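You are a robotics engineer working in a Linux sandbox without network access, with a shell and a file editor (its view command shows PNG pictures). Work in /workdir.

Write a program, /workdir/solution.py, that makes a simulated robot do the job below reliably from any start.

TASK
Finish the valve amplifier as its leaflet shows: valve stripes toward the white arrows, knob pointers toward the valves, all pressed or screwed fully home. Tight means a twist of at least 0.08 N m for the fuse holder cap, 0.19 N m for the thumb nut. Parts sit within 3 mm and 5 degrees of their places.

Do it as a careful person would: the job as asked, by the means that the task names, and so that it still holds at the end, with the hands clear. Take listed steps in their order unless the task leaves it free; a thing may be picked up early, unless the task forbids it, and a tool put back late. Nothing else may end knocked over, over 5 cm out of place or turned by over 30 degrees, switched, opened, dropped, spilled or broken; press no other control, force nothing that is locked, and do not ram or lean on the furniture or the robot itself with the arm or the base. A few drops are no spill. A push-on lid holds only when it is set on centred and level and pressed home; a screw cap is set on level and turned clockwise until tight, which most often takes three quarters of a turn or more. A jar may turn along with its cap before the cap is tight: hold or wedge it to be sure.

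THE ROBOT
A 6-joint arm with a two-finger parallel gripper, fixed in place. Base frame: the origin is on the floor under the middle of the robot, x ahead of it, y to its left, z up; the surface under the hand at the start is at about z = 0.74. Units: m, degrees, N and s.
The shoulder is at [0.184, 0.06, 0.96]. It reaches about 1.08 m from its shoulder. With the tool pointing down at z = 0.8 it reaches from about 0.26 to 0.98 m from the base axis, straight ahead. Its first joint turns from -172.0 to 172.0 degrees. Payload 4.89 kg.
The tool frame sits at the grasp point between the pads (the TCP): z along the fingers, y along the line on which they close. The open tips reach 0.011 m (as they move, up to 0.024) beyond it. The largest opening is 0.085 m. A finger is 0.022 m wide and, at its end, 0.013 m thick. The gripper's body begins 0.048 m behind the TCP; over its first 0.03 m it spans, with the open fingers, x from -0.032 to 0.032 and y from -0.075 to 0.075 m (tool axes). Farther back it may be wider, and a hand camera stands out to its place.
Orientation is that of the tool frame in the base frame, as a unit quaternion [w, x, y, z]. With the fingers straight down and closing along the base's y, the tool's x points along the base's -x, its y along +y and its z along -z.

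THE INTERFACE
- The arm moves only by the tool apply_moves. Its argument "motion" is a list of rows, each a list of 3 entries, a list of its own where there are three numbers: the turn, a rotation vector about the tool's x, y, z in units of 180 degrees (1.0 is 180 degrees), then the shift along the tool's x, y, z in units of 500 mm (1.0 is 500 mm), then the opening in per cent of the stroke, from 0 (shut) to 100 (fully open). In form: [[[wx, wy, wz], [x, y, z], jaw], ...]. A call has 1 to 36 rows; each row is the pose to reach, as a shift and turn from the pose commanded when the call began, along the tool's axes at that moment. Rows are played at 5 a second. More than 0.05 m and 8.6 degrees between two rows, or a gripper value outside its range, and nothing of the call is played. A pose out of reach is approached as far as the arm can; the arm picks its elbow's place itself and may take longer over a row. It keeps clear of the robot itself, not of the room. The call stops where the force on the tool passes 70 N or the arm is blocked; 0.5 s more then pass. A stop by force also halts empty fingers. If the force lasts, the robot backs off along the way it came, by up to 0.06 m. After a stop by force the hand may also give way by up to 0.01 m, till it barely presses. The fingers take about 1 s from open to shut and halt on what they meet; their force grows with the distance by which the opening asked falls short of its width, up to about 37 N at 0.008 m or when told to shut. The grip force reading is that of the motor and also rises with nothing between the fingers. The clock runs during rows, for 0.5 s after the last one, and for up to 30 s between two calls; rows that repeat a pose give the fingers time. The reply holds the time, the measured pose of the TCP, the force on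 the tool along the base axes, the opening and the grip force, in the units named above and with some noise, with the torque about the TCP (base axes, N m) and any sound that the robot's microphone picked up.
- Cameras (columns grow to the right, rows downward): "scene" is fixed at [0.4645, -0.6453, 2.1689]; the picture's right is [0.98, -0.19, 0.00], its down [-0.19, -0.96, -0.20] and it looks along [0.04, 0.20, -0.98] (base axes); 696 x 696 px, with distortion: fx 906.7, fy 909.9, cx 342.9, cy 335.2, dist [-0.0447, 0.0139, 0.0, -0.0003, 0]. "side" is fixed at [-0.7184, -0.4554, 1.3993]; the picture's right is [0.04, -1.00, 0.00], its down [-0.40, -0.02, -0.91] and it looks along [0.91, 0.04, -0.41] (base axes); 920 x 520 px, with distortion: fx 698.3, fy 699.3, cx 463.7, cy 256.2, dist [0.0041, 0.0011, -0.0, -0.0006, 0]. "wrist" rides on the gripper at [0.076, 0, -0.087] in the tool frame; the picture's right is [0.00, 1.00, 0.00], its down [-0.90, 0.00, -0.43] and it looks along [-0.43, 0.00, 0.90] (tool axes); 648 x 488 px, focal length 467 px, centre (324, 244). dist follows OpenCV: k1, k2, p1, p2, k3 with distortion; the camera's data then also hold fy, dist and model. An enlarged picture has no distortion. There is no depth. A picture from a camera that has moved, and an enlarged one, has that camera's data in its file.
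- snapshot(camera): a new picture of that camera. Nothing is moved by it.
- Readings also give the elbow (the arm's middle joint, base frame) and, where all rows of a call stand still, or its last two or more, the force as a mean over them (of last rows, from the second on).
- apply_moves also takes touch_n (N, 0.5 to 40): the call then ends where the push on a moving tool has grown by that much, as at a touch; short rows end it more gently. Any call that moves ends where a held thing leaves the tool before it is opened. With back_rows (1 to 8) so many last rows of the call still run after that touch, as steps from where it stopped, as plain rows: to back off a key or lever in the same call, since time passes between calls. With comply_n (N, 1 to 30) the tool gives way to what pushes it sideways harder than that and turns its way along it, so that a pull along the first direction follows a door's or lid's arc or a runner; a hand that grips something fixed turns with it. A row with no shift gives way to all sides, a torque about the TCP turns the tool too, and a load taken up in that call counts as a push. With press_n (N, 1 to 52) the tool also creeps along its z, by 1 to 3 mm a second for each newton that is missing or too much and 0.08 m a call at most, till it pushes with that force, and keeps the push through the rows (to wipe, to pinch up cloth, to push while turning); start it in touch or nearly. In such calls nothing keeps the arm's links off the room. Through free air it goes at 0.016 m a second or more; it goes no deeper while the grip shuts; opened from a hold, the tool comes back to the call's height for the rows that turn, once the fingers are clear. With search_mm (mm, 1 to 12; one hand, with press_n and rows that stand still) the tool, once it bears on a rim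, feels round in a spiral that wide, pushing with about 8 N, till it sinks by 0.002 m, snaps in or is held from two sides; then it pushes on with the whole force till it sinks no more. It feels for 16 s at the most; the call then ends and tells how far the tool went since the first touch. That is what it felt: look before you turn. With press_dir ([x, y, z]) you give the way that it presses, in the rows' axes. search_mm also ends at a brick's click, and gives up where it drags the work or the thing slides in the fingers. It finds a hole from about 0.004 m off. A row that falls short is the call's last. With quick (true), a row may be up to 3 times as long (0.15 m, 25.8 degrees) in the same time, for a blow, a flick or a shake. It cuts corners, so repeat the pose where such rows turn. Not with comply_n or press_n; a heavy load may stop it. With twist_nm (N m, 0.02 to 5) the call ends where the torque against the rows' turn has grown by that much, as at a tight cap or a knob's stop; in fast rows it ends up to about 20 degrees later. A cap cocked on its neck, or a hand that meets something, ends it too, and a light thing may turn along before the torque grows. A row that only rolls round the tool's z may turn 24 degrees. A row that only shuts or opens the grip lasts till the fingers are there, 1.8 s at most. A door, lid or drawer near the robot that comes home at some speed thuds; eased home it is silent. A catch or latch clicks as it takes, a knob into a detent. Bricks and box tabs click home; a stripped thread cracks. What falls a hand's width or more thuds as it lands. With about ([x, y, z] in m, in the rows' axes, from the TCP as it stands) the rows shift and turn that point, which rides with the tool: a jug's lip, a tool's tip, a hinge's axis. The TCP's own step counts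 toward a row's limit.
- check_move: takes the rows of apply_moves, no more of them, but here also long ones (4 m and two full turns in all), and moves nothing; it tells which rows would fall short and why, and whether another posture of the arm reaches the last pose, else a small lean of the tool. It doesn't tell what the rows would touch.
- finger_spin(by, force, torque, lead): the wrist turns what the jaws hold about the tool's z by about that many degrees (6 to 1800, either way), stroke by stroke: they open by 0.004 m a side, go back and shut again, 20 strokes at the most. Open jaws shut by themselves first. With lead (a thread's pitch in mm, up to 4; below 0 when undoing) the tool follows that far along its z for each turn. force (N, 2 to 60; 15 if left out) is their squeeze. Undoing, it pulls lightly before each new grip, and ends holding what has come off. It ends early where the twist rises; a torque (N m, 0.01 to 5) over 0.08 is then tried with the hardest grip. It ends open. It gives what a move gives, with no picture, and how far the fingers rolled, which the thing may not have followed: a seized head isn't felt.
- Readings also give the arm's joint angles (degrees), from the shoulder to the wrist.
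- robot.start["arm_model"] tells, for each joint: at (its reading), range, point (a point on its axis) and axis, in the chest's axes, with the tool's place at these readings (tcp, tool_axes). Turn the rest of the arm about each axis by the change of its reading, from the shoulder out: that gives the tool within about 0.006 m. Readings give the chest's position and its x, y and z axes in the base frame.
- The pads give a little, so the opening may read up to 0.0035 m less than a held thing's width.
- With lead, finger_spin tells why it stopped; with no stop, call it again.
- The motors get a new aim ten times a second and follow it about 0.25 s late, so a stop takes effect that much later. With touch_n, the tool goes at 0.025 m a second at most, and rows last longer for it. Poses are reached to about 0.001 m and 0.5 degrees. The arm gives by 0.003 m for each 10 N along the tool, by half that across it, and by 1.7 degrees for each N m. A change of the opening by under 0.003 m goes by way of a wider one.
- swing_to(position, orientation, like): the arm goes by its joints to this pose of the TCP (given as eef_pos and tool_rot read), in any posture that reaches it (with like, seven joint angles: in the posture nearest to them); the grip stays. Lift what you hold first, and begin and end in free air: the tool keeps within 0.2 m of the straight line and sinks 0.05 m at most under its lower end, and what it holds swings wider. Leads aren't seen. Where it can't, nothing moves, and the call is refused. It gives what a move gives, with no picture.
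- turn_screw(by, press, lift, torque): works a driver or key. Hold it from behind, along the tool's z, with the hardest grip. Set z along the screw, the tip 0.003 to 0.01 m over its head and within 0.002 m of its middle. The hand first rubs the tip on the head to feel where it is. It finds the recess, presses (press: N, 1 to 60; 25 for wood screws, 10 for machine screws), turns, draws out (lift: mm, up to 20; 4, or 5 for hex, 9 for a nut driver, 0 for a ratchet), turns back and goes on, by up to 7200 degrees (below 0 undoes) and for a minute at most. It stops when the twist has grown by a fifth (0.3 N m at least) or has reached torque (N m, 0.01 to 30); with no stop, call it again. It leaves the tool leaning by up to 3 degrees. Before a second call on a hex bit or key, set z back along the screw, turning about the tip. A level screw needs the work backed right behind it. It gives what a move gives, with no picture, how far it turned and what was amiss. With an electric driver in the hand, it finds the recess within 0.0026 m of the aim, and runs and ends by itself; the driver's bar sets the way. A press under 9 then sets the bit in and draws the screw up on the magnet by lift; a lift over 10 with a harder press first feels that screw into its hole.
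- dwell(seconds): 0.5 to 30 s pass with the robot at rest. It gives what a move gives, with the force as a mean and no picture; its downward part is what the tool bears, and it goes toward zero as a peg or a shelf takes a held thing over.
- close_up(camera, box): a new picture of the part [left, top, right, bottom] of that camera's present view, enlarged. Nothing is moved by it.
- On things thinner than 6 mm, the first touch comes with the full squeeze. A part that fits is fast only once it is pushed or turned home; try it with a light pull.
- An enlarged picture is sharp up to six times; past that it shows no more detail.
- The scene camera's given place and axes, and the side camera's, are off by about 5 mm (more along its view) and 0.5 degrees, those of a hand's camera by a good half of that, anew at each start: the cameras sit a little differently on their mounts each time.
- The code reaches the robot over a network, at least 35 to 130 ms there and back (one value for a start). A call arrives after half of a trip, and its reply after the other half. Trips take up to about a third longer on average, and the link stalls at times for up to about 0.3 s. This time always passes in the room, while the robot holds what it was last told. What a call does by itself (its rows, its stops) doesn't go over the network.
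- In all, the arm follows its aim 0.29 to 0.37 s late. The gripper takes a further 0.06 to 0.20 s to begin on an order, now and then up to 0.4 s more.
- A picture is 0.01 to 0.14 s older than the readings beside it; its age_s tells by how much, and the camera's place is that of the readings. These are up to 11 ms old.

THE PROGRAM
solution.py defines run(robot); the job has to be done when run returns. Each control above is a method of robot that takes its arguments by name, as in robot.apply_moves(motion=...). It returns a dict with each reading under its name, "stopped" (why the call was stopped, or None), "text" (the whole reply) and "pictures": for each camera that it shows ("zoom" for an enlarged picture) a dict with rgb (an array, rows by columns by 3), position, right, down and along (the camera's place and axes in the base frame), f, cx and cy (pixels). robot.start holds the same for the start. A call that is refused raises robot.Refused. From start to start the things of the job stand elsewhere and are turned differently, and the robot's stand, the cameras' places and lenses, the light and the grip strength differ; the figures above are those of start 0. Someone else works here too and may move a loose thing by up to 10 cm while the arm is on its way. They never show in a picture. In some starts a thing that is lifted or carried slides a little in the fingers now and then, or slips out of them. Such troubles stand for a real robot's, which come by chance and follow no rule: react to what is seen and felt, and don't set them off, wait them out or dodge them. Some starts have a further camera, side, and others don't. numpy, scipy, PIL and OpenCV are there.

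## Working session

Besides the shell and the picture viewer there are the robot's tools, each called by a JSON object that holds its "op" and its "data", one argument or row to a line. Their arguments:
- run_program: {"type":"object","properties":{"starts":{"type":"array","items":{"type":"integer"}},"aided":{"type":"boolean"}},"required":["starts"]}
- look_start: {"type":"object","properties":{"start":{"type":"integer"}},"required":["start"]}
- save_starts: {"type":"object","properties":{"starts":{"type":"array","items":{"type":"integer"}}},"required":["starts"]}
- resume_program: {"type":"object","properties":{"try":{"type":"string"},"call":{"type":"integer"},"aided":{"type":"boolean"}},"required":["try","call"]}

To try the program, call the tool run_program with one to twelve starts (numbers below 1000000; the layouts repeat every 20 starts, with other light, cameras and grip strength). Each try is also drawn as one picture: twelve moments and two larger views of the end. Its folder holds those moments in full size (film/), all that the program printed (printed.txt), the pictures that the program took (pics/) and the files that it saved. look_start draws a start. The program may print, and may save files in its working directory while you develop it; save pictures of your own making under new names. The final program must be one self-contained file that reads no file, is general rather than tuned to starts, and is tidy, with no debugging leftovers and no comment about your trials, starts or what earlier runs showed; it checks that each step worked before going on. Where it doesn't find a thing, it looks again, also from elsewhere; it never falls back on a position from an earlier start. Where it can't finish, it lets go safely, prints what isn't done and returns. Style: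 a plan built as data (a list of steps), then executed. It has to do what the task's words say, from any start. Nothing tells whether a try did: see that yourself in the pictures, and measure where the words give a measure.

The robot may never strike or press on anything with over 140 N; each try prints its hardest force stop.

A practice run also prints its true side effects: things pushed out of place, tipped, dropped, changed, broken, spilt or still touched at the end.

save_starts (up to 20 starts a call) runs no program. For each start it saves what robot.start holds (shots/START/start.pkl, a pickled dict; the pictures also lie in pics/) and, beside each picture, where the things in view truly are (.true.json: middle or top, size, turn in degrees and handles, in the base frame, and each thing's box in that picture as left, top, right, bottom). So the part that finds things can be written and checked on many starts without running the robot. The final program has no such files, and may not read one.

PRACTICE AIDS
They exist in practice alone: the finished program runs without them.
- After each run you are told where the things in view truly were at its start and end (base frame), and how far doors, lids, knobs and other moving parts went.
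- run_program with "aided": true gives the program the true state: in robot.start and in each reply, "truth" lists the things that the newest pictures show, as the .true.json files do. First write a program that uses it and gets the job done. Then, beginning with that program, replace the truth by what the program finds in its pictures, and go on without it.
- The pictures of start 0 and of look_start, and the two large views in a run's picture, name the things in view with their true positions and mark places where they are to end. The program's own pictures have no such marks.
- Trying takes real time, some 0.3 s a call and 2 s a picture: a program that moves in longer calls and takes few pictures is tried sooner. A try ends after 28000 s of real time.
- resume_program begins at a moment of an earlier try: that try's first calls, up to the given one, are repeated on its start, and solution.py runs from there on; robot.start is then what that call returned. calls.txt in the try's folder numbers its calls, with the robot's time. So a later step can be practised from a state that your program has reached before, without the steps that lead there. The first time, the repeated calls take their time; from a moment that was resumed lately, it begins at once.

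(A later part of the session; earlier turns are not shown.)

```bash
mkdir -p /workdir/dev; cd /workdir; cat > solution.py <<'EOF'
import numpy as np, cv2
def run(robot):
    def cu(cam,box):
        r=robot.close_up(camera=cam,box=box)
        p=r['pictures']['zoom']
        print(box,p['rgb'].shape,{k:v for k,v in p.items() if k!='rgb'}, r['clock'] if 'clock' in r else None, list(r))
        print(r['text'])
    cu('scene',[165,15,475,245])
    for y in (50,110):
        for x in (175,265,360):
            cu('scene',[x,y,x+110,y+75])
    for x in (175,265,340):
        cu('scene',[x,165,x+110,240])
    cu('scene',[155,245,425,425])
    cu('scene',[90,170,200,400])
    cu('scene',[410,210,560,460])
EOF
```

```text
(no output)
```

{"op": "run_program", "data": {
  "starts": [3]
}}

```text
start 3: the program ran to its end; ended at 2 s after 13 calls; force stops 0; side effects: none; picture: runs/002_start3/film.png
truly, at the start (base frame, m): amplifier chassis middle [0.539, -0.305, 0.841], turned -97.0 degrees; fuse middle [0.48, -0.045, 0.76], turned -93.0 degrees; valve guard middle [0.549, 0.069, 0.747], turned -4.0 degrees; short preamp valve middle [0.532, -0.048, 0.785], turned -78.0 degrees; valve shield can middle [0.581, -0.643, 0.782], turned -94.0 degrees; short preamp valve middle [0.644, -0.053, 0.785], turned -113.0 degrees; valve shield can middle [0.695, -0.551, 0.782], turned -117.0 degrees; tall power valve middle [0.588, -0.05, 0.796], turned -118.0 degrees; tall power valve middle [0.756, -0.059, 0.796], turned -83.0 degrees; bulbous rectifier valve middle [0.7, -0.056, 0.802], turned -63.0 degrees; pointer knob middle [0.522, -0.631, 0.749], turned -57.0 degrees; pointer knob middle [0.394, -0.524, 0.749], turned -93.0 degrees; pointer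 knob middle [0.44, -0.591, 0.749], turned -103.0 degrees; pointer knob middle [0.414, -0.659, 0.749], turned -52.0 degrees; lamp jewel middle [0.507, -0.566, 0.75], turned -63.0 degrees; fuse holder cap middle [0.521, -0.688, 0.755], turned -109.0 degrees
truly, at the end (base frame, m): amplifier chassis middle [0.539, -0.305, 0.841], turned -97.0 degrees; fuse middle [0.48, -0.045, 0.76], turned -93.0 degrees; valve guard middle [0.549, 0.069, 0.747], turned -4.0 degrees; short preamp valve middle [0.532, -0.048, 0.785], turned -78.0 degrees; valve shield can middle [0.581, -0.643, 0.782], turned -94.0 degrees; short preamp valve middle [0.644, -0.053, 0.785], turned -113.0 degrees; valve shield can middle [0.695, -0.551, 0.782], turned -117.0 degrees; tall power valve middle [0.588, -0.05, 0.796], turned -118.0 degrees; tall power valve middle [0.756, -0.059, 0.796], turned -83.0 degrees; bulbous rectifier valve middle [0.7, -0.056, 0.802], turned -63.0 degrees; pointer knob middle [0.522, -0.631, 0.749], turned -57.0 degrees; pointer knob middle [0.394, -0.524, 0.749], turned -93.0 degrees; pointer knob middle [0.44, -0.591, 0.749], turned -103.0 degrees; pointer knob middle [0.414, -0.659, 0.749], turned -52.0 degrees; lamp jewel middle [0.507, -0.566, 0.75], turned -63.0 degrees; fuse holder cap middle [0.521, -0.688, 0.755], turned -109.0 degrees
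its own', 'pictures']
6.29 times; it has an f, cx and cy of its own
[175, 165, 285, 240] (696, 696, 3) {'position': array([ 0.185 , -0.387 ,  1.7903]), 'right': array([ 0.0041, -1.    ,  0.    ]), 'down': array([-0.9408, -0.0039, -0.339 ]), 'along': array([ 0.339 ,  0.0014, -0.9408]), 'f': 4452.5, 'cx': 1060.2, 'cy': 1181.7, 'age_s': 0.127} None ['stopped', 'text', '6.29 times; it has an f, cx and cy of its own', 'pictures']
6.29 times; it has an f, cx and cy of its own
[265, 165, 375, 240] (696, 696, 3) {'position': array([ 0.185 , -0.387 ,  1.7903]), 'right': array([ 0.0041, -1.    ,  0.    ]), 'down': array([-0.9408, -0.0039, -0.339 ]), 'along': array([ 0.339 ,  0.0014, -0.9408]), 'f': 4469.6, 'cx': 493.0, 'cy': 1184.1, 'age_s': 0.093} None ['stopped', 'text', '6.31 times; it has an f, cx and cy of its own', 'pictures']
6.31 times; it has an f, cx and cy of its own
[340, 165, 450, 240] (696, 696, 3) {'position': array([ 0.185 , -0.387 ,  1.7903]), 'right': array([ 0.0041, -1.    ,  0.    ]), 'down': array([-0.9408, -0.0039, -0.339 ]), 'along': array([ 0.339 ,  0.0014, -0.9408]), 'f': 4466.1, 'cx': 18.1, 'cy': 1183.8, 'age_s': 0.107} None ['stopped', 'text', '6.30 times; it has an f, cx and cy of its own', 'pictures']
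6.30 times; it has an f, cx and cy of its own
[155, 245, 425, 425] (696, 696, 3) {'position': array([ 0.185 , -0.387 ,  1.7903]), 'right': array([ 0.0041, -1.    ,  0.    ]), 'down': array([-0.9408, -0.0039, -0.339 ]), 'along': array([ 0.339 ,  0.0014, -0.9408]), 'f': 1820.9, 'cx': 484.5, 'cy': 348.5, 'age_s': 0.073} None ['stopped', 'text', '2.57 times; it has an f, cx and cy of its own', 'pictures']
2.57 times; it has an f, cx and cy of its own
[90, 170, 200, 400] (696, 696, 3) {'position': array([ 0.185 , -0.387 ,  1.7903]), 'right': array([ 0.0041, -1.    ,  0.    ]), 'down': array([-0.9408, -0.0039, -0.339 ]), 'along': array([ 0.339 ,  0.0014, -0.9408]), 'f': 2136.2, 'cx': 947.8, 'cy': 500.2, 'age_s': 0.116} None ['stopped', 'text', '3.02 times; it has an f, cx and cy of its own', 'pictures']
3.02 times; it has an f, cx and cy of its own
[410, 210, 560, 460] (696, 696, 3) {'position': array([ 0.185 , -0.387 ,  1.7903]), 'right': array([ 0.0041, -1.    ,  0.    ]), 'down': array([-0.9408, -0.0039, -0.339 ]), 'along': array([ 0.339 ,  0.0014, -0.9408]), 'f': 1967.6, 'cx': -48.5, 'cy': 348.5, 'age_s': 0.083} None ['stopped', 'text', '2.78 times; it has an f, cx and cy of its own', 'pictures']
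2.78 times; it has an f, cx and cy of its own
```

```bash
cd /workdir; ls runs/002_start3 runs/002_start3/pics; cat runs/002_start3/calls.txt; python3 -c "
import cv2,numpy as np,glob
f=sorted(glob.glob('runs/002_start3/pics/*zoom*.png'));print(f)
I=[cv2.imread(x) for x in f]
cv2.imwrite('/tmp/a.png',np.vstack([np.hstack(I[1:4]),np.hstack(I[4:7])]))
cv2.imwrite('/tmp/b.png',np.vstack([np.hstack(I[7:10]),np.hstack(I[10:13])]))
"
```

```text
runs/002_start3:
calls.txt
film
film.png
pics
printed.txt
solution.py

runs/002_start3/pics:
000_scene.json
000_scene.png
000_side.json
000_side.png
000_wrist.json
000_wrist.png
001_zoom.json
001_zoom.png
002_zoom.json
002_zoom.png
003_zoom.json
003_zoom.png
004_zoom.json
004_zoom.png
005_zoom.json
005_zoom.png
006_zoom.json
006_zoom.png
007_zoom.json
007_zoom.png
008_zoom.json
008_zoom.png
009_zoom.json
009_zoom.png
010_zoom.json
010_zoom.png
011_zoom.json
011_zoom.png
012_zoom.json
012_zoom.png
013_zoom.json
013_zoom.png
1 0.2 s close_up
2 0.3 s close_up
3 0.4 s close_up
4 0.5 s close_up
5 0.6 s close_up
6 0.7 s close_up
7 0.8 s close_up
8 1.0 s close_up
9 1.1 s close_up
10 1.2 s close_up
11 1.3 s close_up
12 1.4 s close_up
13 1.5 s close_up
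['runs/002_start3/pics/001_zoom.png', 'runs/002_start3/pics/002_zoom.png', 'runs/002_start3/pics/003_zoom.png', 'runs/002_start3/pics/004_zoom.png', 'runs/002_start3/pics/005_zoom.png', 'runs/002_start3/pics/006_zoom.png', 'runs/002_start3/pics/007_zoom.png', 'runs/002_start3/pics/008_zoom.png', 'runs/002_start3/pics/009_zoom.png', 'runs/002_start3/pics/010_zoom.png', 'runs/002_start3/pics/011_zoom.png', 'runs/002_start3/pics/012_zoom.png', 'runs/002_start3/pics/013_zoom.png']
```

View /tmp/a.png

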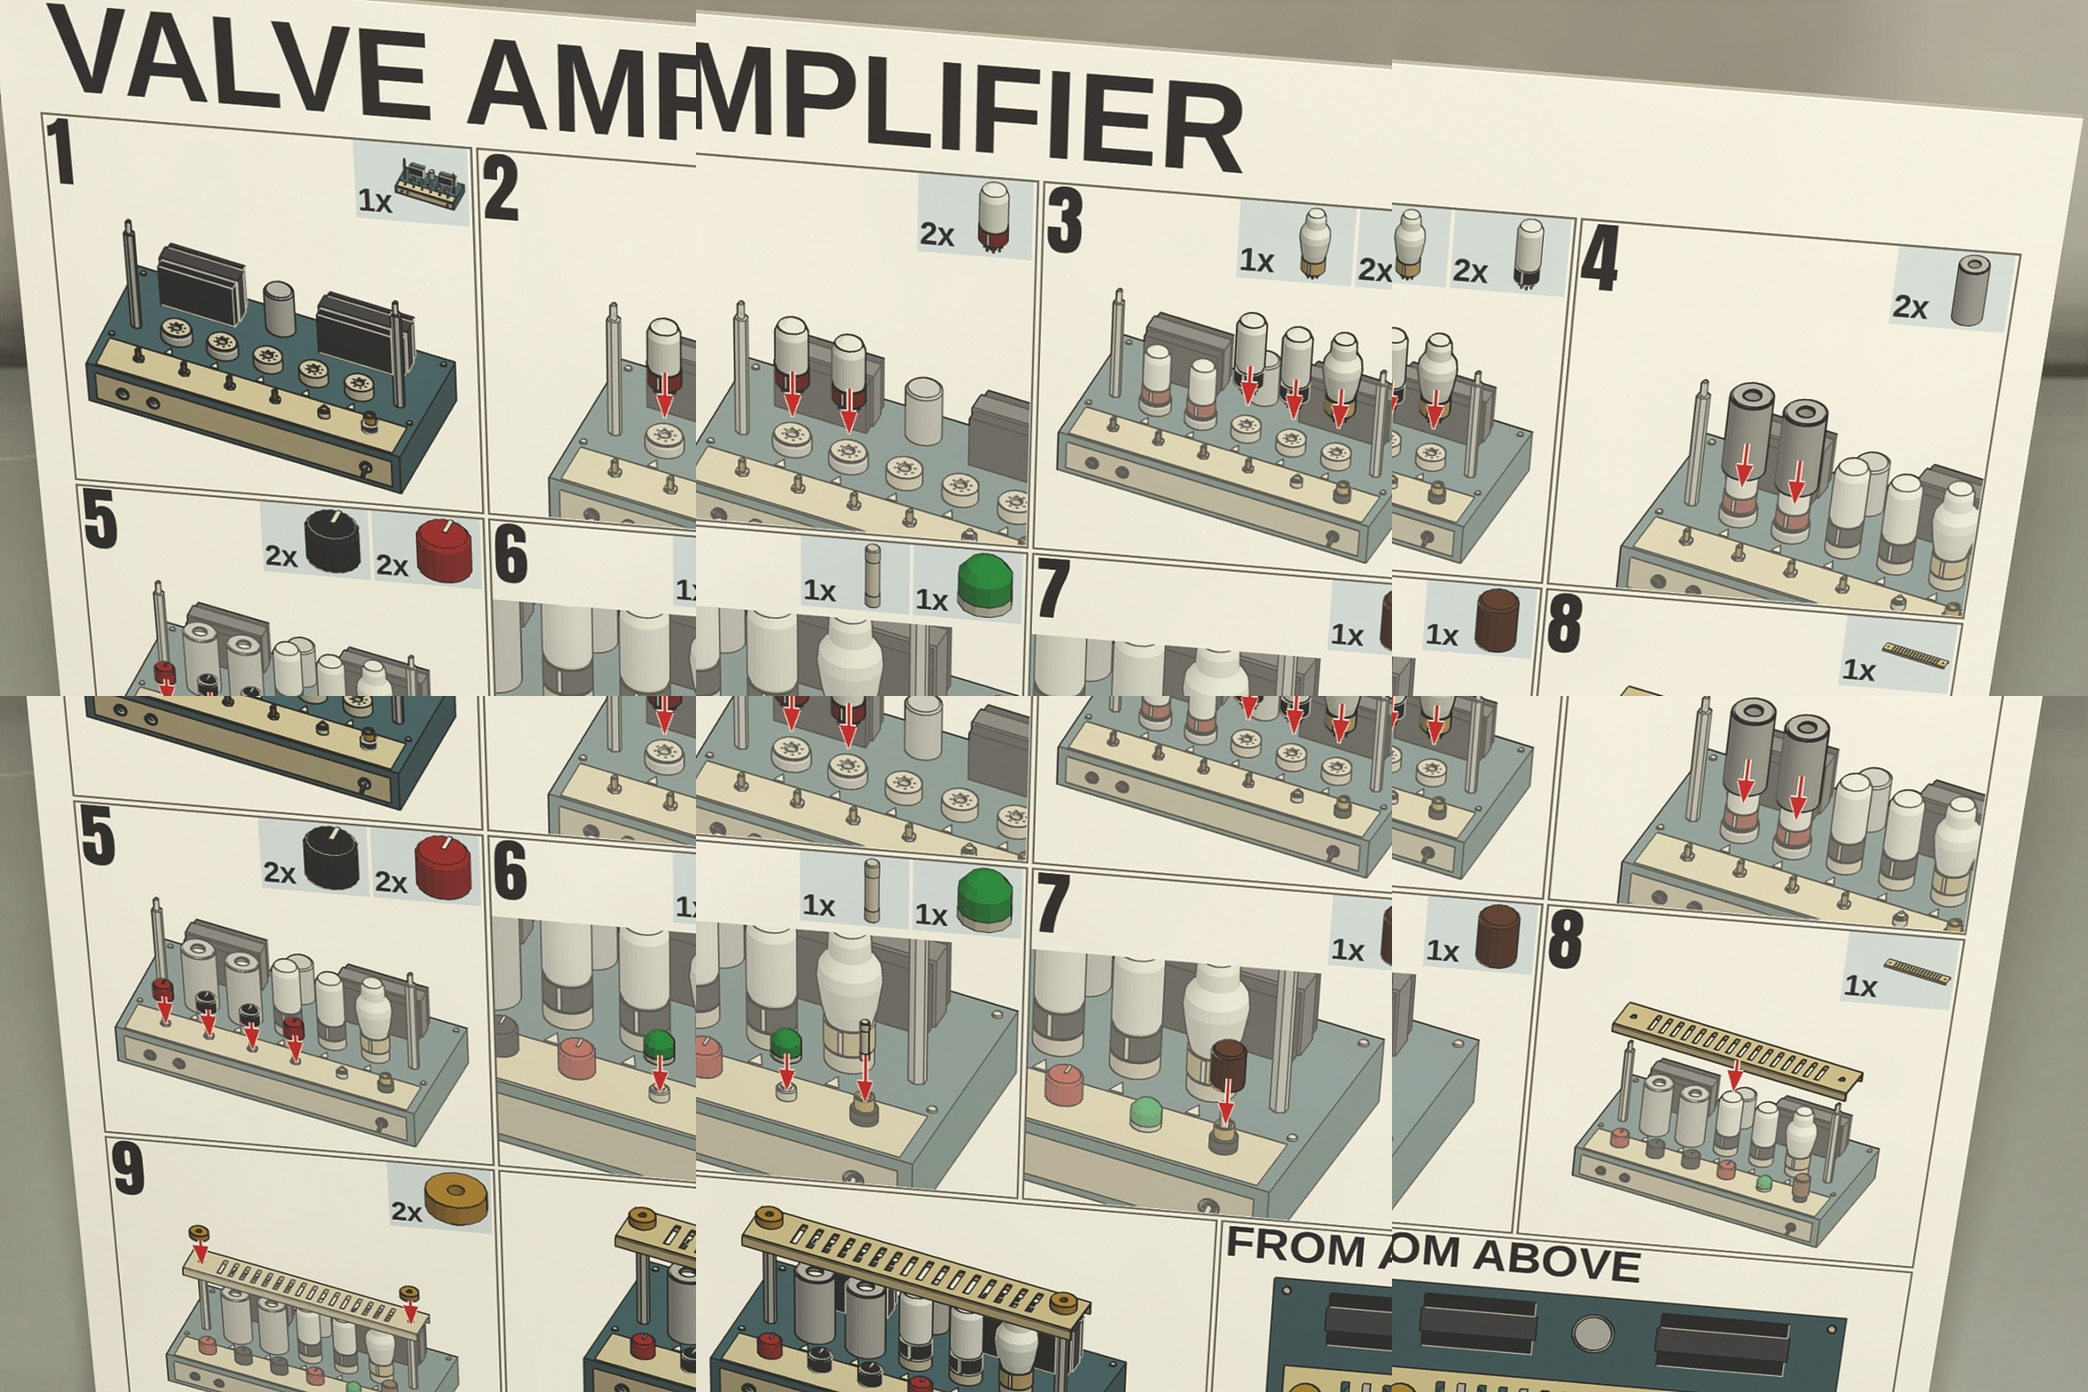

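View /tmp/b.png

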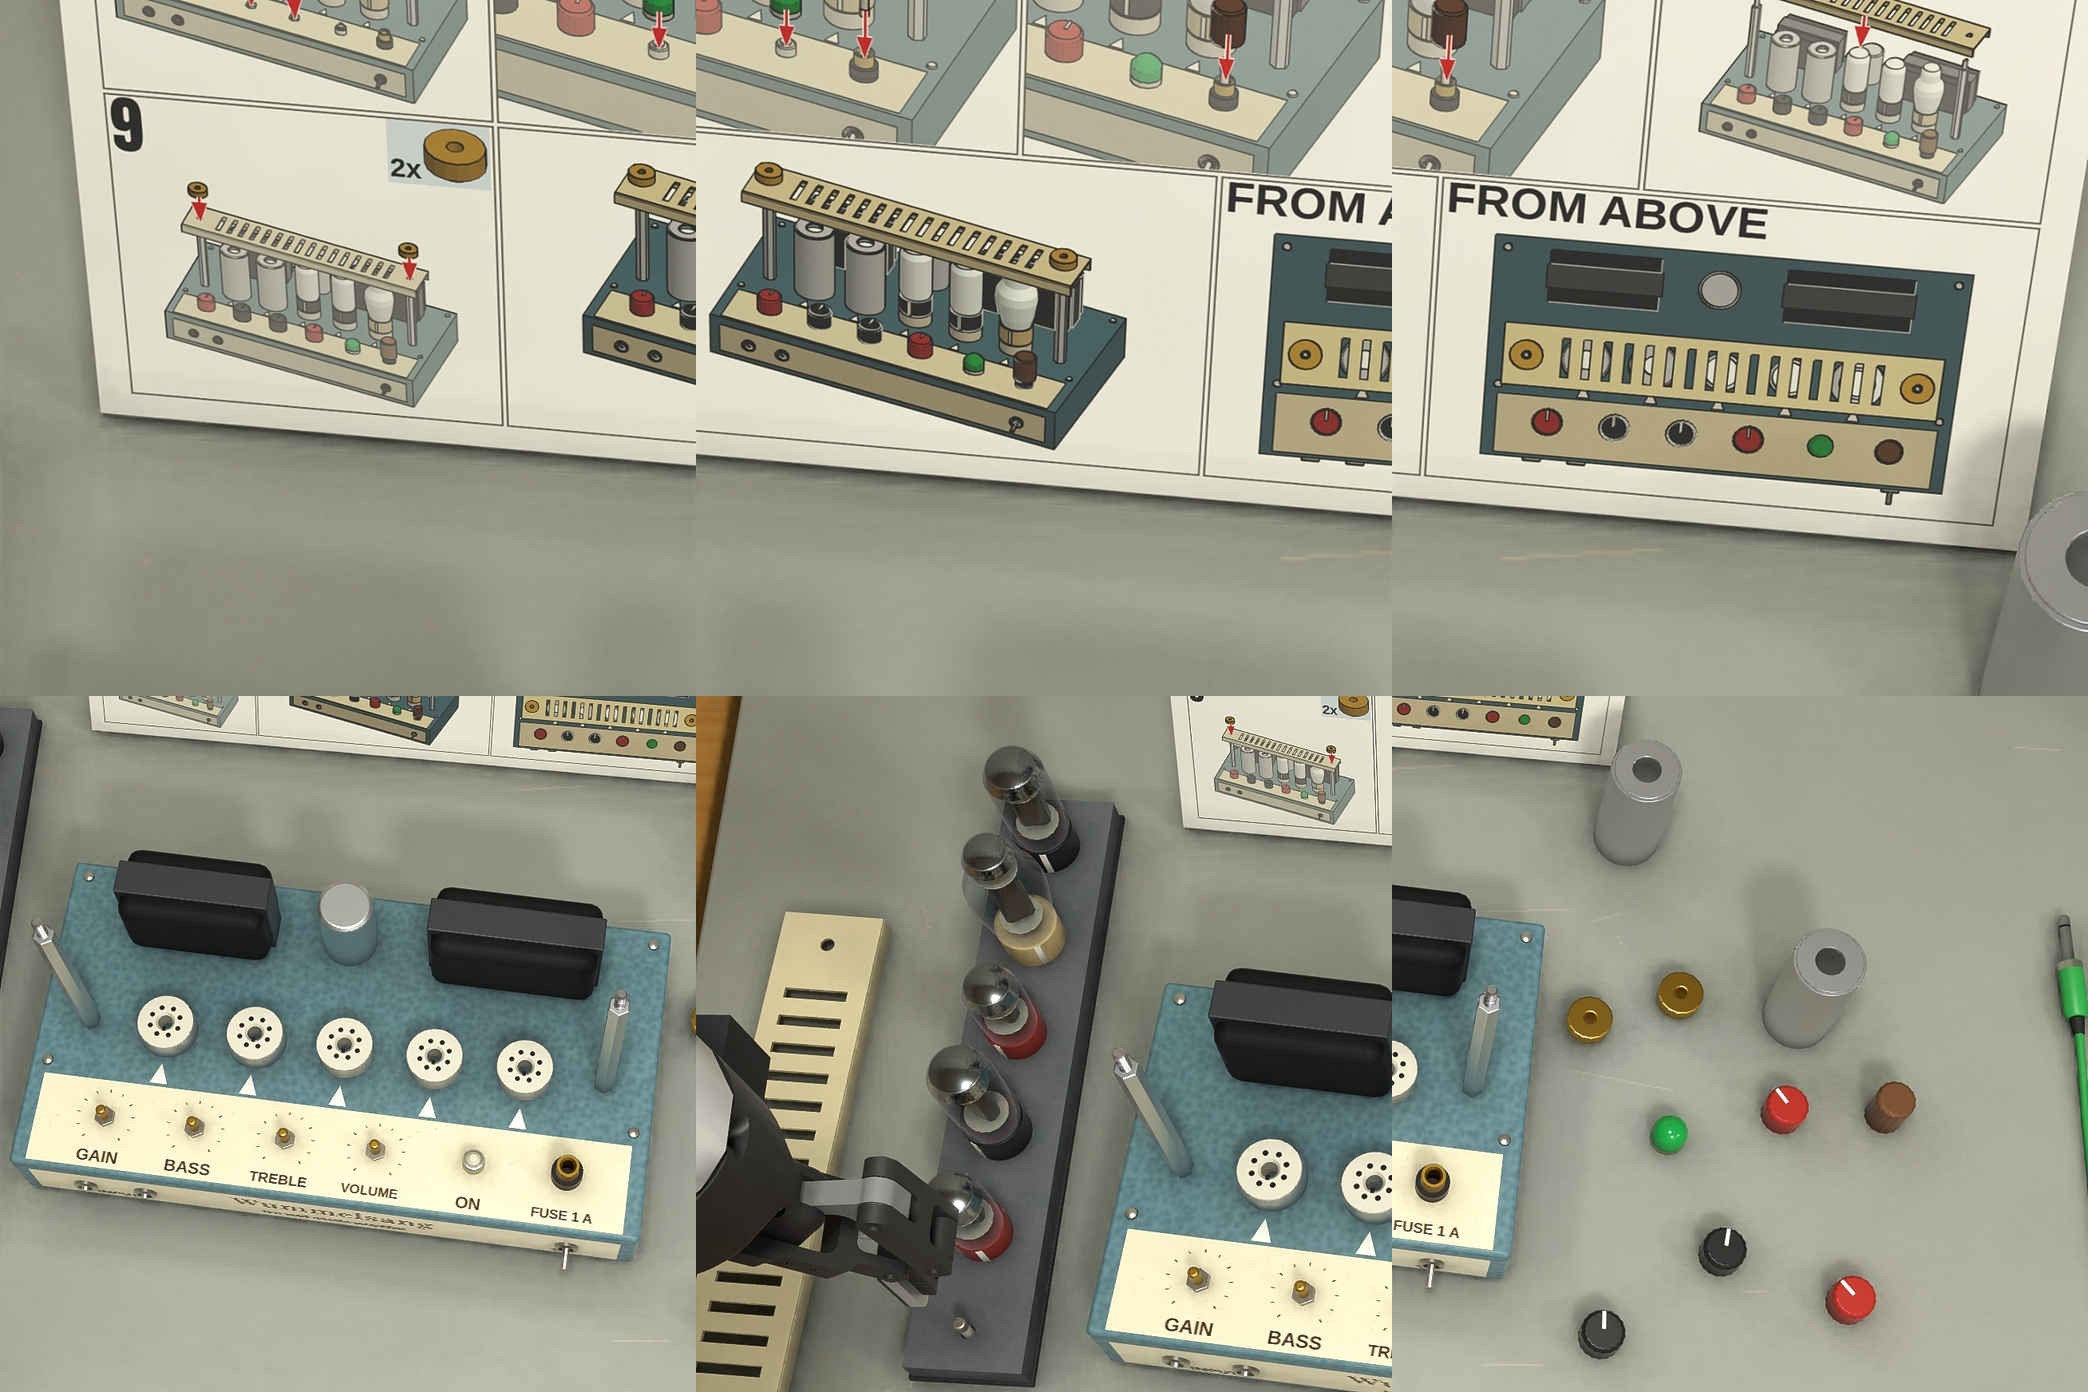

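```bash
cd /workdir; cat > dev/lib0.py <<'EOF'
import numpy as np, cv2, pickle, time
from scipy.spatial.transform import Rotation as Rot
np.set_printoptions(precision=4,suppress=True,linewidth=200)
def q2R(q): return Rot.from_quat([q[1],q[2],q[3],q[0]]).as_matrix()
def down(yaw,tilt=0):
    """tool pointing down, camera looking towards heading yaw (deg)"""
    return Rot.from_euler('z',yaw,degrees=True).as_matrix()@np.diag([-1.,1,-1])@Rot.from_euler('y',tilt,degrees=True).as_matrix()
class Arm:
    def __init__(s,robot):
        s.robot=robot; s.take(robot.start); s.cp=s.p.copy(); s.cR=s.R.copy(); s.jaw=100; s.log=[]
    def take(s,r):
        s.r=r; s.p=np.array(r['eef_pos']); s.R=q2R(r['tool_rot']); s.f=np.array(r['contact_force'])
    def move(s,p=None,R=None,jaw=None,step=0.045,hold=0,say=True,**kw):
        p=s.cp if p is None else np.array(p,float); R=s.cR if R is None else R
        if jaw is not None: s.jaw=jaw
        d=s.cR.T@(p-s.cp); w=Rot.from_matrix(s.cR.T@R).as_rotvec(degrees=True)
        n=max(1,int(np.ceil(max(np.linalg.norm(d)/step,np.linalg.norm(w)/8.3))))
        rows=[[list(w*k/n/180),list(d*k/n/0.5),s.jaw] for k in range(1,n+1)]
        rows+=[rows[-1]]*hold
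        r=s.robot.apply_moves(motion=rows,**kw); s.take(r)
        if r['stopped'] or 'press_n' in kw: s.cp=s.p.copy(); s.cR=s.R.copy()
        else: s.cp=p.copy(); s.cR=R.copy()
        if say: print('t',r['clock'],'p',s.p,'err',(s.p-p)*1000,Rot.from_matrix(R.T@s.R).as_rotvec(degrees=True).round(2),'F',s.f,'T',r['wrist_torque'],'w',r['gripper_width'],r['grip_force'],r['stopped'],list(r['pictures']),[k for k in r if k not in s.robot.start])
        return r
EOF
cat dev/lib0.py > solution.py; cat >> solution.py <<'EOF'
def run(robot):
    a=Arm(robot)
    print(robot.start.get('truth'))
    C=np.array([0.539,-0.305,0.]); yaw=-7
    Rc=Rot.from_euler('z',yaw-90,degrees=True).as_matrix()
    def look(pt,dist,head,tilt=0):
        R=down(head,tilt); cam=np.array([.076,0,-.087]); al=np.array([-.43,0,.903])
        p=np.array(pt)-R@(cam+al*dist)
        t=time.time()
        r=a.move(p,R,hold=1)
        print(time.time()-t, a.r['joint angles'])
        return r
    c=C+[0,0,0.79]
    r=look(c,0.36,yaw); print(r['text'])
    for k in range(3):
        r=robot.dwell(seconds=0.5); print(r['eef_pos'],r['tool_rot'])
        r=robot.snapshot(camera='wrist'); print({k:v for k,v in r['pictures']['wrist'].items() if k!='rgb'},r['text'])
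    look(c,0.36,yaw,25)
    look(c,0.36,yaw+90)
    look(c,0.36,yaw-90)
    look(c+Rc@[-0.09,0,0],0.33,yaw-45)
    look(c+Rc@[0.09,0,0],0.33,yaw+45)
EOF
```

```text
(no output)
```

{"op": "run_program", "data": {
  "starts": [3],
  "aided": true
}}

```text
start 3: the program ran to its end; ended at 21 s after 12 calls; force stops 0; side effects: none; picture: runs/003_start3/film.png
truly, at the start (base frame, m): amplifier chassis middle [0.539, -0.305, 0.841], turned -97.0 degrees; fuse middle [0.48, -0.045, 0.76], turned -93.0 degrees; valve guard middle [0.549, 0.069, 0.747], turned -4.0 degrees; short preamp valve middle [0.532, -0.048, 0.785], turned -78.0 degrees; valve shield can middle [0.581, -0.643, 0.782], turned -94.0 degrees; short preamp valve middle [0.644, -0.053, 0.785], turned -113.0 degrees; valve shield can middle [0.695, -0.551, 0.782], turned -117.0 degrees; tall power valve middle [0.588, -0.05, 0.796], turned -118.0 degrees; tall power valve middle [0.756, -0.059, 0.796], turned -83.0 degrees; bulbous rectifier valve middle [0.7, -0.056, 0.802], turned -63.0 degrees; pointer knob middle [0.522, -0.631, 0.749], turned -57.0 degrees; pointer knob middle [0.394, -0.524, 0.749], turned -93.0 degrees; pointer knob middle [0.44, -0.591, 0.749], turned -103.0 degrees; pointer knob middle [0.414, -0.659, 0.749], turned -52.0 degrees; lamp jewel middle [0.507, -0.566, 0.75], turned -63.0 degrees; fuse holder cap middle [0.521, -0.688, 0.755], turned -109.0 degrees
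truly, at the end (base frame, m): amplifier chassis middle [0.539, -0.305, 0.841], turned -97.0 degrees; fuse middle [0.48, -0.045, 0.76], turned -93.0 degrees; valve guard middle [0.549, 0.069, 0.747], turned -4.0 degrees; short preamp valve middle [0.532, -0.048, 0.785], turned -78.0 degrees; valve shield can middle [0.581, -0.643, 0.782], turned -94.0 degrees; short preamp valve middle [0.644, -0.053, 0.785], turned -113.0 degrees; valve shield can middle [0.695, -0.551, 0.782], turned -117.0 degrees; tall power valve middle [0.588, -0.05, 0.796], turned -118.0 degrees; tall power valve middle [0.756, -0.059, 0.796], turned -83.0 degrees; bulbous rectifier valve middle [0.7, -0.056, 0.802], turned -63.0 degrees; pointer knob middle [0.522, -0.631, 0.749], turned -57.0 degrees; pointer knob middle [0.394, -0.524, 0.749], turned -93.0 degrees; pointer knob middle [0.44, -0.591, 0.749], turned -103.0 degrees; pointer knob middle [0.414, -0.659, 0.749], turned -52.0 degrees; lamp jewel middle [0.507, -0.566, 0.75], turned -63.0 degrees; fuse holder cap middle [0.521, -0.688, 0.755], turned -109.0 degrees
 [-0.1, 0.0, -0.3]
wrist_torque: [0.0, 0.01, -0.03]
gripper_width: 0.0852
grip_force: 0.2
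joint angles: [-52.2, 0.5, 0.0, 106.5, 106.8, 89.8, -45.4]
elbow: [0.0678, 0.0003, 1.3826]
joints allow a turn about the tool's z of: [220.0, -130.0]
chest position: [-0.0, 0.0, 0.9598]
chest axes: [[1.0, -0.0001, 0.0], [0.0001, 1.0, 0.0], [0.0, 0.0, 1.0]]
[0.4593, -0.295, 1.0285] [0.001, 0.06, 0.998, 0.002]
{'position': array([ 0.3825, -0.2866,  1.1149]), 'right': array([0.1195, 0.9928, 0.0036]), 'down': array([ 0.8959, -0.1094,  0.4305]), 'along': array([ 0.4278, -0.0482, -0.9026]), 'f': 467.4, 'cx': 324.0, 'cy': 244.0, 'age_s': 0.017} taken
[0.4593, -0.295, 1.0284] [0.001, 0.06, 0.998, 0.002]
{'position': array([ 0.3825, -0.2866,  1.1149]), 'right': array([0.1195, 0.9928, 0.0037]), 'down': array([ 0.8959, -0.1095,  0.4305]), 'along': array([ 0.4278, -0.0482, -0.9026]), 'f': 467.4, 'cx': 324.0, 'cy': 244.0, 'age_s': 0.019} taken
[0.4593, -0.295, 1.0284] [0.001, 0.06, 0.998, 0.002]
{'position': array([ 0.3825, -0.2866,  1.1149]), 'right': array([0.1196, 0.9928, 0.0037]), 'down': array([ 0.8959, -0.1095,  0.4305]), 'along': array([ 0.4278, -0.0482, -0.9026]), 'f': 467.4, 'cx': 324.0, 'cy': 244.0, 'age_s': 0.021} taken
t 7.3 p [ 0.5654 -0.307   1.0414] err [-2.5823  1.5586  2.3239] [ 0.29 -0.03 -0.13] F [-0.2 -0.3  0.5] T [0.02, 0.0, -0.04] w 0.0852 0.1 None [] ["joints allow a turn about the tool's z of"]
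0.6598019599914551 [-38.9, 26.5, 0.0, 69.8, 74.8, 103.2, -29.6]
t 10.6 p [ 0.5297 -0.3833  1.0284] err [ 0.3033 -0.0874  0.32  ] [ 0.16 -0.01 -0.03] F [-0.2  0.9  1.3] T [0.0, -0.02, 0.0] w 0.0852 0.1 None [] ["joints allow a turn about the tool's z of"]
1.041893482208252 [-52.0, 15.3, 0.0, 89.5, 104.8, 89.9, -135.1]
t 15.9 p [ 0.5478 -0.2268  1.0278] err [-0.8033 -0.0126 -0.28  ] [-0.26 -0.23  0.06] F [ 0.   0.2 -0.3] T [0.01, -0.05, 0.01] w 0.0852 0.1 None [] ["joints allow a turn about the tool's z of"]
2.074239492416382 [-39.4, 6.0, 0.0, 100.8, 107.2, 90.0, 57.7]
t 18.0 p [ 0.5094 -0.1642  1.0015] err [ 0.0039 -0.4591  0.51  ] [ 0.   -0.26  0.1 ] F [0.7 0.  0.2] T [0.0, 0.0, -0.03] w 0.0852 0.1 None [] ["joints allow a turn about the tool's z of"]
1.2243437767028809 [-36.3, -1.0, 0.0, 112.2, 111.4, 90.1, 15.8]
t 21.1 p [ 0.4738 -0.4359  1.0011] err [-2.3019 -0.9988  0.11  ] [-0.15  0.07 -0.07] F [-0.4  1.   1.3] T [0.02, -0.02, 0.03] w 0.0852 0.0 None [] ["joints allow a turn about the tool's z of"]
1.3796701431274414 [-59.3, 15.7, 0.0, 93.1, 108.7, 90.1, -97.4]
```

```bash
cd /workdir; d=$(ls -d runs/* | tail -1); cat $d/printed.txt; ls $d/pics
```

```text
[{'name': 'amplifier chassis', 'centre': [0.539, -0.305, 0.841], 'size': [0.36, 0.19, 0.203], 'yaw': -97.0, 'tilt': 0, 'foot_top_z': [0.74, 0.943]}, {'name': 'fuse', 'centre': [0.48, -0.045, 0.76], 'size': [0.006, 0.006, 0.032], 'yaw': -93.0, 'tilt': 0, 'foot_top_z': [0.744, 0.776]}, {'name': 'valve guard', 'centre': [0.549, 0.069, 0.747], 'size': [0.336, 0.054, 0.014], 'yaw': -4.0, 'tilt': 0, 'foot_top_z': [0.74, 0.754]}, {'name': 'short preamp valve', 'centre': [0.532, -0.048, 0.785], 'size': [0.03, 0.03, 0.077], 'yaw': -78.0, 'tilt': 0, 'foot_top_z': [0.747, 0.824]}, {'name': 'valve shield can', 'centre': [0.581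, -0.643, 0.782], 'size': [0.04, 0.038, 0.084], 'yaw': -94.0, 'tilt': 0, 'foot_top_z': [0.74, 0.824]}, {'name': 'short preamp valve', 'centre': [0.644, -0.053, 0.785], 'size': [0.03, 0.03, 0.077], 'yaw': -113.0, 'tilt': 0, 'foot_top_z': [0.747, 0.824]}, {'name': 'valve shield can', 'centre': [0.695, -0.551, 0.782], 'size': [0.04, 0.038, 0.084], 'yaw': -117.0, 'tilt': 0, 'foot_top_z': [0.74, 0.824]}, {'name': 'tall power valve', 'centre': [0.588, -0.05, 0.796], 'size': [0.032, 0.032, 0.099], 'yaw': -118.0, 'tilt': 0, 'foot_top_z': [0.747, 0.846]}, {'name': 'tall power valve', 'centre': [0.756, -0.059, 0.796], 'size': [0.032, 0.032, 0.099], 'yaw': -83.0, 'tilt': 0, 'foot_top_z': [0.747, 0.846]}, {'name': 'bulbous rectifier valve', 'centre': [0.7, -0.056, 0.802], 'size': [0.042, 0.042, 0.111], 'yaw': -63.0, 'tilt': 0, 'foot_top_z': [0.747, 0.858]}, {'name': 'pointer knob', 'centre': [0.522, -0.631, 0.749], 'size': [0.024, 0.024, 0.019], 'yaw': -57.0, 'tilt': 0, 'foot_top_z': [0.74, 0.759]}, {'name': 'pointer knob', 'centre': [0.394, -0.524, 0.749], 'size': [0.024, 0.024, 0.019], 'yaw': -93.0, 'tilt': 0, 'foot_top_z': [0.74, 0.759]}, {'name': 'pointer knob', 'centre': [0.44, -0.591, 0.749], 'size': [0.024, 0.024, 0.019], 'yaw': -103.0, 'tilt': 0, 'foot_top_z': [0.74, 0.759]}, {'name': 'pointer knob', 'centre': [0.414, -0.659, 0.749], 'size': [0.024, 0.024, 0.019], 'yaw': -52.0, 'tilt': 0, 'foot_top_z': [0.74, 0.759]}, {'name': 'lamp jewel', 'centre': [0.507, -0.566, 0.75], 'size': [0.02, 0.02, 0.02], 'yaw': -63.0, 'tilt': 0, 'foot_top_z': [0.74, 0.76]}, {'name': 'fuse holder cap', 'centre': [0.521, -0.688, 0.755], 'size': [0.022, 0.022, 0.03], 'yaw': -109.0, 'tilt': 0, 'foot_top_z': [0.74, 0.769]}]
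t 2.1 p [ 0.4593 -0.2954  1.0285] err [-1.4874 -0.0033  0.42  ] [-0.23  0.01 -0.12] F [-0.1  0.  -0.3] T [0.0, 0.01, -0.03] w 0.0852 0.2 None [] ["joints allow a turn about the tool's z of"]
0.8194756507873535 [-52.2, 0.5, 0.0, 106.5, 106.8, 89.8, -45.4]
clock: 2.1
eef_pos: [0.4593, -0.2954, 1.0285]
tool_rot: [0.0, 0.06, 0.998, 0.002]
contact_force: [-0.1, 0.0, -0.3]
wrist_torque: [0.0, 0.01, -0.03]
gripper_width: 0.0852
grip_force: 0.2
joint angles: [-52.2, 0.5, 0.0, 106.5, 106.8, 89.8, -45.4]
elbow: [0.0678, 0.0003, 1.3826]
joints allow a turn about the tool's z of: [220.0, -130.0]
chest position: [-0.0, 0.0, 0.9598]
chest axes: [[1.0, -0.0001, 0.0], [0.0001, 1.0, 0.0], [0.0, 0.0, 1.0]]
[0.4593, -0.295, 1.0285] [0.001, 0.06, 0.998, 0.002]
{'position': array([ 0.3825, -0.2866,  1.1149]), 'right': array([0.1195, 0.9928, 0.0036]), 'down': array([ 0.8959, -0.1094,  0.4305]), 'along': array([ 0.4278, -0.0482, -0.9026]), 'f': 467.4, 'cx': 324.0, 'cy': 244.0, 'age_s': 0.017} taken
[0.4593, -0.295, 1.0284] [0.001, 0.06, 0.998, 0.002]
{'position': array([ 0.3825, -0.2866,  1.1149]), 'right': array([0.1195, 0.9928, 0.0037]), 'down': array([ 0.8959, -0.1095,  0.4305]), 'along': array([ 0.4278, -0.0482, -0.9026]), 'f': 467.4, 'cx': 324.0, 'cy': 244.0, 'age_s': 0.019} taken
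[0.4593, -0.295, 1.0284] [0.001, 0.06, 0.998, 0.002]
{'position': array([ 0.3825, -0.2866,  1.1149]), 'right': array([0.1196, 0.9928, 0.0037]), 'down': array([ 0.8959, -0.1095,  0.4305]), 'along': array([ 0.4278, -0.0482, -0.9026]), 'f': 467.4, 'cx': 324.0, 'cy': 244.0, 'age_s': 0.021} taken
t 7.3 p [ 0.5654 -0.307   1.0414] err [-2.5823  1.5586  2.3239] [ 0.29 -0.03 -0.13] F [-0.2 -0.3  0.5] T [0.02, 0.0, -0.04] w 0.0852 0.1 None [] ["joints allow a turn about the tool's z of"]
0.6598019599914551 [-38.9, 26.5, 0.0, 69.8, 74.8, 103.2, -29.6]
t 10.6 p [ 0.5297 -0.3833  1.0284] err [ 0.3033 -0.0874  0.32  ] [ 0.16 -0.01 -0.03] F [-0.2  0.9  1.3] T [0.0, -0.02, 0.0] w 0.0852 0.1 None [] ["joints allow a turn about the tool's z of"]
1.041893482208252 [-52.0, 15.3, 0.0, 89.5, 104.8, 89.9, -135.1]
t 15.9 p [ 0.5478 -0.2268  1.0278] err [-0.8033 -0.0126 -0.28  ] [-0.26 -0.23  0.06] F [ 0.   0.2 -0.3] T [0.01, -0.05, 0.01] w 0.0852 0.1 None [] ["joints allow a turn about the tool's z of"]
2.074239492416382 [-39.4, 6.0, 0.0, 100.8, 107.2, 90.0, 57.7]
t 18.0 p [ 0.5094 -0.1642  1.0015] err [ 0.0039 -0.4591  0.51  ] [ 0.   -0.26  0.1 ] F [0.7 0.  0.2] T [0.0, 0.0, -0.03] w 0.0852 0.1 None [] ["joints allow a turn about the tool's z of"]
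1.2243437767028809 [-36.3, -1.0, 0.0, 112.2, 111.4, 90.1, 15.8]
t 21.1 p [ 0.4738 -0.4359  1.0011] err [-2.3019 -0.9988  0.11  ] [-0.15  0.07 -0.07] F [-0.4  1.   1.3] T [0.02, -0.02, 0.03] w 0.0852 0.0 None [] ["joints allow a turn about the tool's z of"]
1.3796701431274414 [-59.3, 15.7, 0.0, 93.1, 108.7, 90.1, -97.4]
000_scene.json
000_scene.png
000_side.json
000_side.png
000_wrist.json
000_wrist.png
003_wrist.json
003_wrist.png
005_wrist.json
005_wrist.png
008_wrist.json
008_wrist.png
```

```bash
cd /workdir; sed -i 's/if say: print(/if say: LOG(/' dev/lib0.py; cat >> dev/lib0.py <<'EOF'
_log=open('log.txt','w')
def LOG(*a): print(*a,file=_log,flush=True)
EOF
cat dev/lib0.py > solution.py; cat >> solution.py <<'EOF'
def run(robot):
    a=Arm(robot)
    C=np.array([0.539,-0.305,0.]); yaw=-7
    Rc=Rot.from_euler('z',yaw-90,degrees=True).as_matrix()
    meta=[]
    def snap(box=None,cam='wrist'):
        t=time.time()
        r=robot.snapshot(camera=cam) if box is None else robot.close_up(camera=cam,box=box)
        p=list(r['pictures'].values())[0]
        meta.append(dict(p,pos=a.r['eef_pos'],rot=a.r['tool_rot'],box=box))
        LOG('snap',time.time()-t,p['rgb'].shape)
    def look(pt,dist,head,tilt=0):
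        R=down(head,tilt); cam=np.array([.076,0,-.087]); al=np.array([-.43,0,.903])
        p=np.array(pt)-R@(cam+al*dist)
        r=a.move(p,R,hold=1)
        a.take(robot.dwell(seconds=0.5)); LOG('dw',(a.p-p)*1000)
        snap(); snap([162,100,486,344])
        return r
    c=C+[0,0,0.79]
    look(c,0.36,yaw)
    # small corrections
    p0=a.cp.copy()
    for ax in range(3):
        for d in (0.3,0.6,1,1.5,2,3,2,1.5,1,0.5,0,-1,0):
            a.move(p0+np.eye(3)[ax]*d/1000,say=False); LOG(ax,d,(a.p-p0)*1000,a.r['clock'])
    look(c,0.36,yaw,25)
    look(c,0.36,yaw+90)
    look(c,0.36,yaw-90)
    look(c+Rc@[-0.09,0,0],0.33,yaw-45)
    look(c+Rc@[0.09,0,0],0.33,yaw+45)
    look(c+Rc@[0.09,0,0.04],0.36,yaw,-20)
    look(c+Rc@[-0.09,0,0.04],0.36,yaw,-20)
    look([0.62,-0.05,0.78],0.36,yaw)
    look([0.62,-0.05,0.78],0.36,yaw+60)
    look([0.55,0.07,0.76],0.36,yaw+60)
    look([0.5,-0.6,0.76],0.36,yaw)
    pickle.dump(meta,open('meta.pkl','wb'))
EOF
```

```text
(no output)
```

{"op": "run_program", "data": {
  "starts": [3]
}}

```text
start 3: the program ran to its end; ended at 80 s after 87 calls; force stops 0; side effects: none; picture: runs/004_start3/film.png
truly, at the start (base frame, m): amplifier chassis middle [0.539, -0.305, 0.841], turned -97.0 degrees; fuse middle [0.48, -0.045, 0.76], turned -93.0 degrees; valve guard middle [0.549, 0.069, 0.747], turned -4.0 degrees; short preamp valve middle [0.532, -0.048, 0.785], turned -78.0 degrees; valve shield can middle [0.581, -0.643, 0.782], turned -94.0 degrees; short preamp valve middle [0.644, -0.053, 0.785], turned -113.0 degrees; valve shield can middle [0.695, -0.551, 0.782], turned -117.0 degrees; tall power valve middle [0.588, -0.05, 0.796], turned -118.0 degrees; tall power valve middle [0.756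, -0.059, 0.796], turned -83.0 degrees; bulbous rectifier valve middle [0.7, -0.056, 0.802], turned -63.0 degrees; pointer knob middle [0.522, -0.631, 0.749], turned -57.0 degrees; pointer knob middle [0.394, -0.524, 0.749], turned -93.0 degrees; pointer knob middle [0.44, -0.591, 0.749], turned -103.0 degrees; pointer knob middle [0.414, -0.659, 0.749], turned -52.0 degrees; lamp jewel middle [0.507, -0.566, 0.75], turned -63.0 degrees; fuse holder cap middle [0.521, -0.688, 0.755], turned -109.0 degrees
truly, at the end (base frame, m): amplifier chassis middle [0.539, -0.305, 0.841], turned -97.0 degrees; fuse middle [0.48, -0.045, 0.76], turned -93.0 degrees; valve guard middle [0.549, 0.069, 0.747], turned -4.0 degrees; short preamp valve middle [0.532, -0.048, 0.785], turned -78.0 degrees; valve shield can middle [0.581, -0.643, 0.782], turned -94.0 degrees; short preamp valve middle [0.644, -0.053, 0.785], turned -113.0 degrees; valve shield can middle [0.695, -0.551, 0.782], turned -117.0 degrees; tall power valve middle [0.588, -0.05, 0.796], turned -118.0 degrees; tall power valve middle [0.756, -0.059, 0.796], turned -83.0 degrees; bulbous rectifier valve middle [0.7, -0.056, 0.802], turned -63.0 degrees; pointer knob middle [0.522, -0.631, 0.749], turned -57.0 degrees; pointer knob middle [0.394, -0.524, 0.749], turned -93.0 degrees; pointer knob middle [0.44, -0.591, 0.749], turned -103.0 degrees; pointer knob middle [0.414, -0.659, 0.749], turned -52.0 degrees; lamp jewel middle [0.507, -0.566, 0.75], turned -63.0 degrees; fuse holder cap middle [0.521, -0.688, 0.755], turned -109.0 degrees
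```

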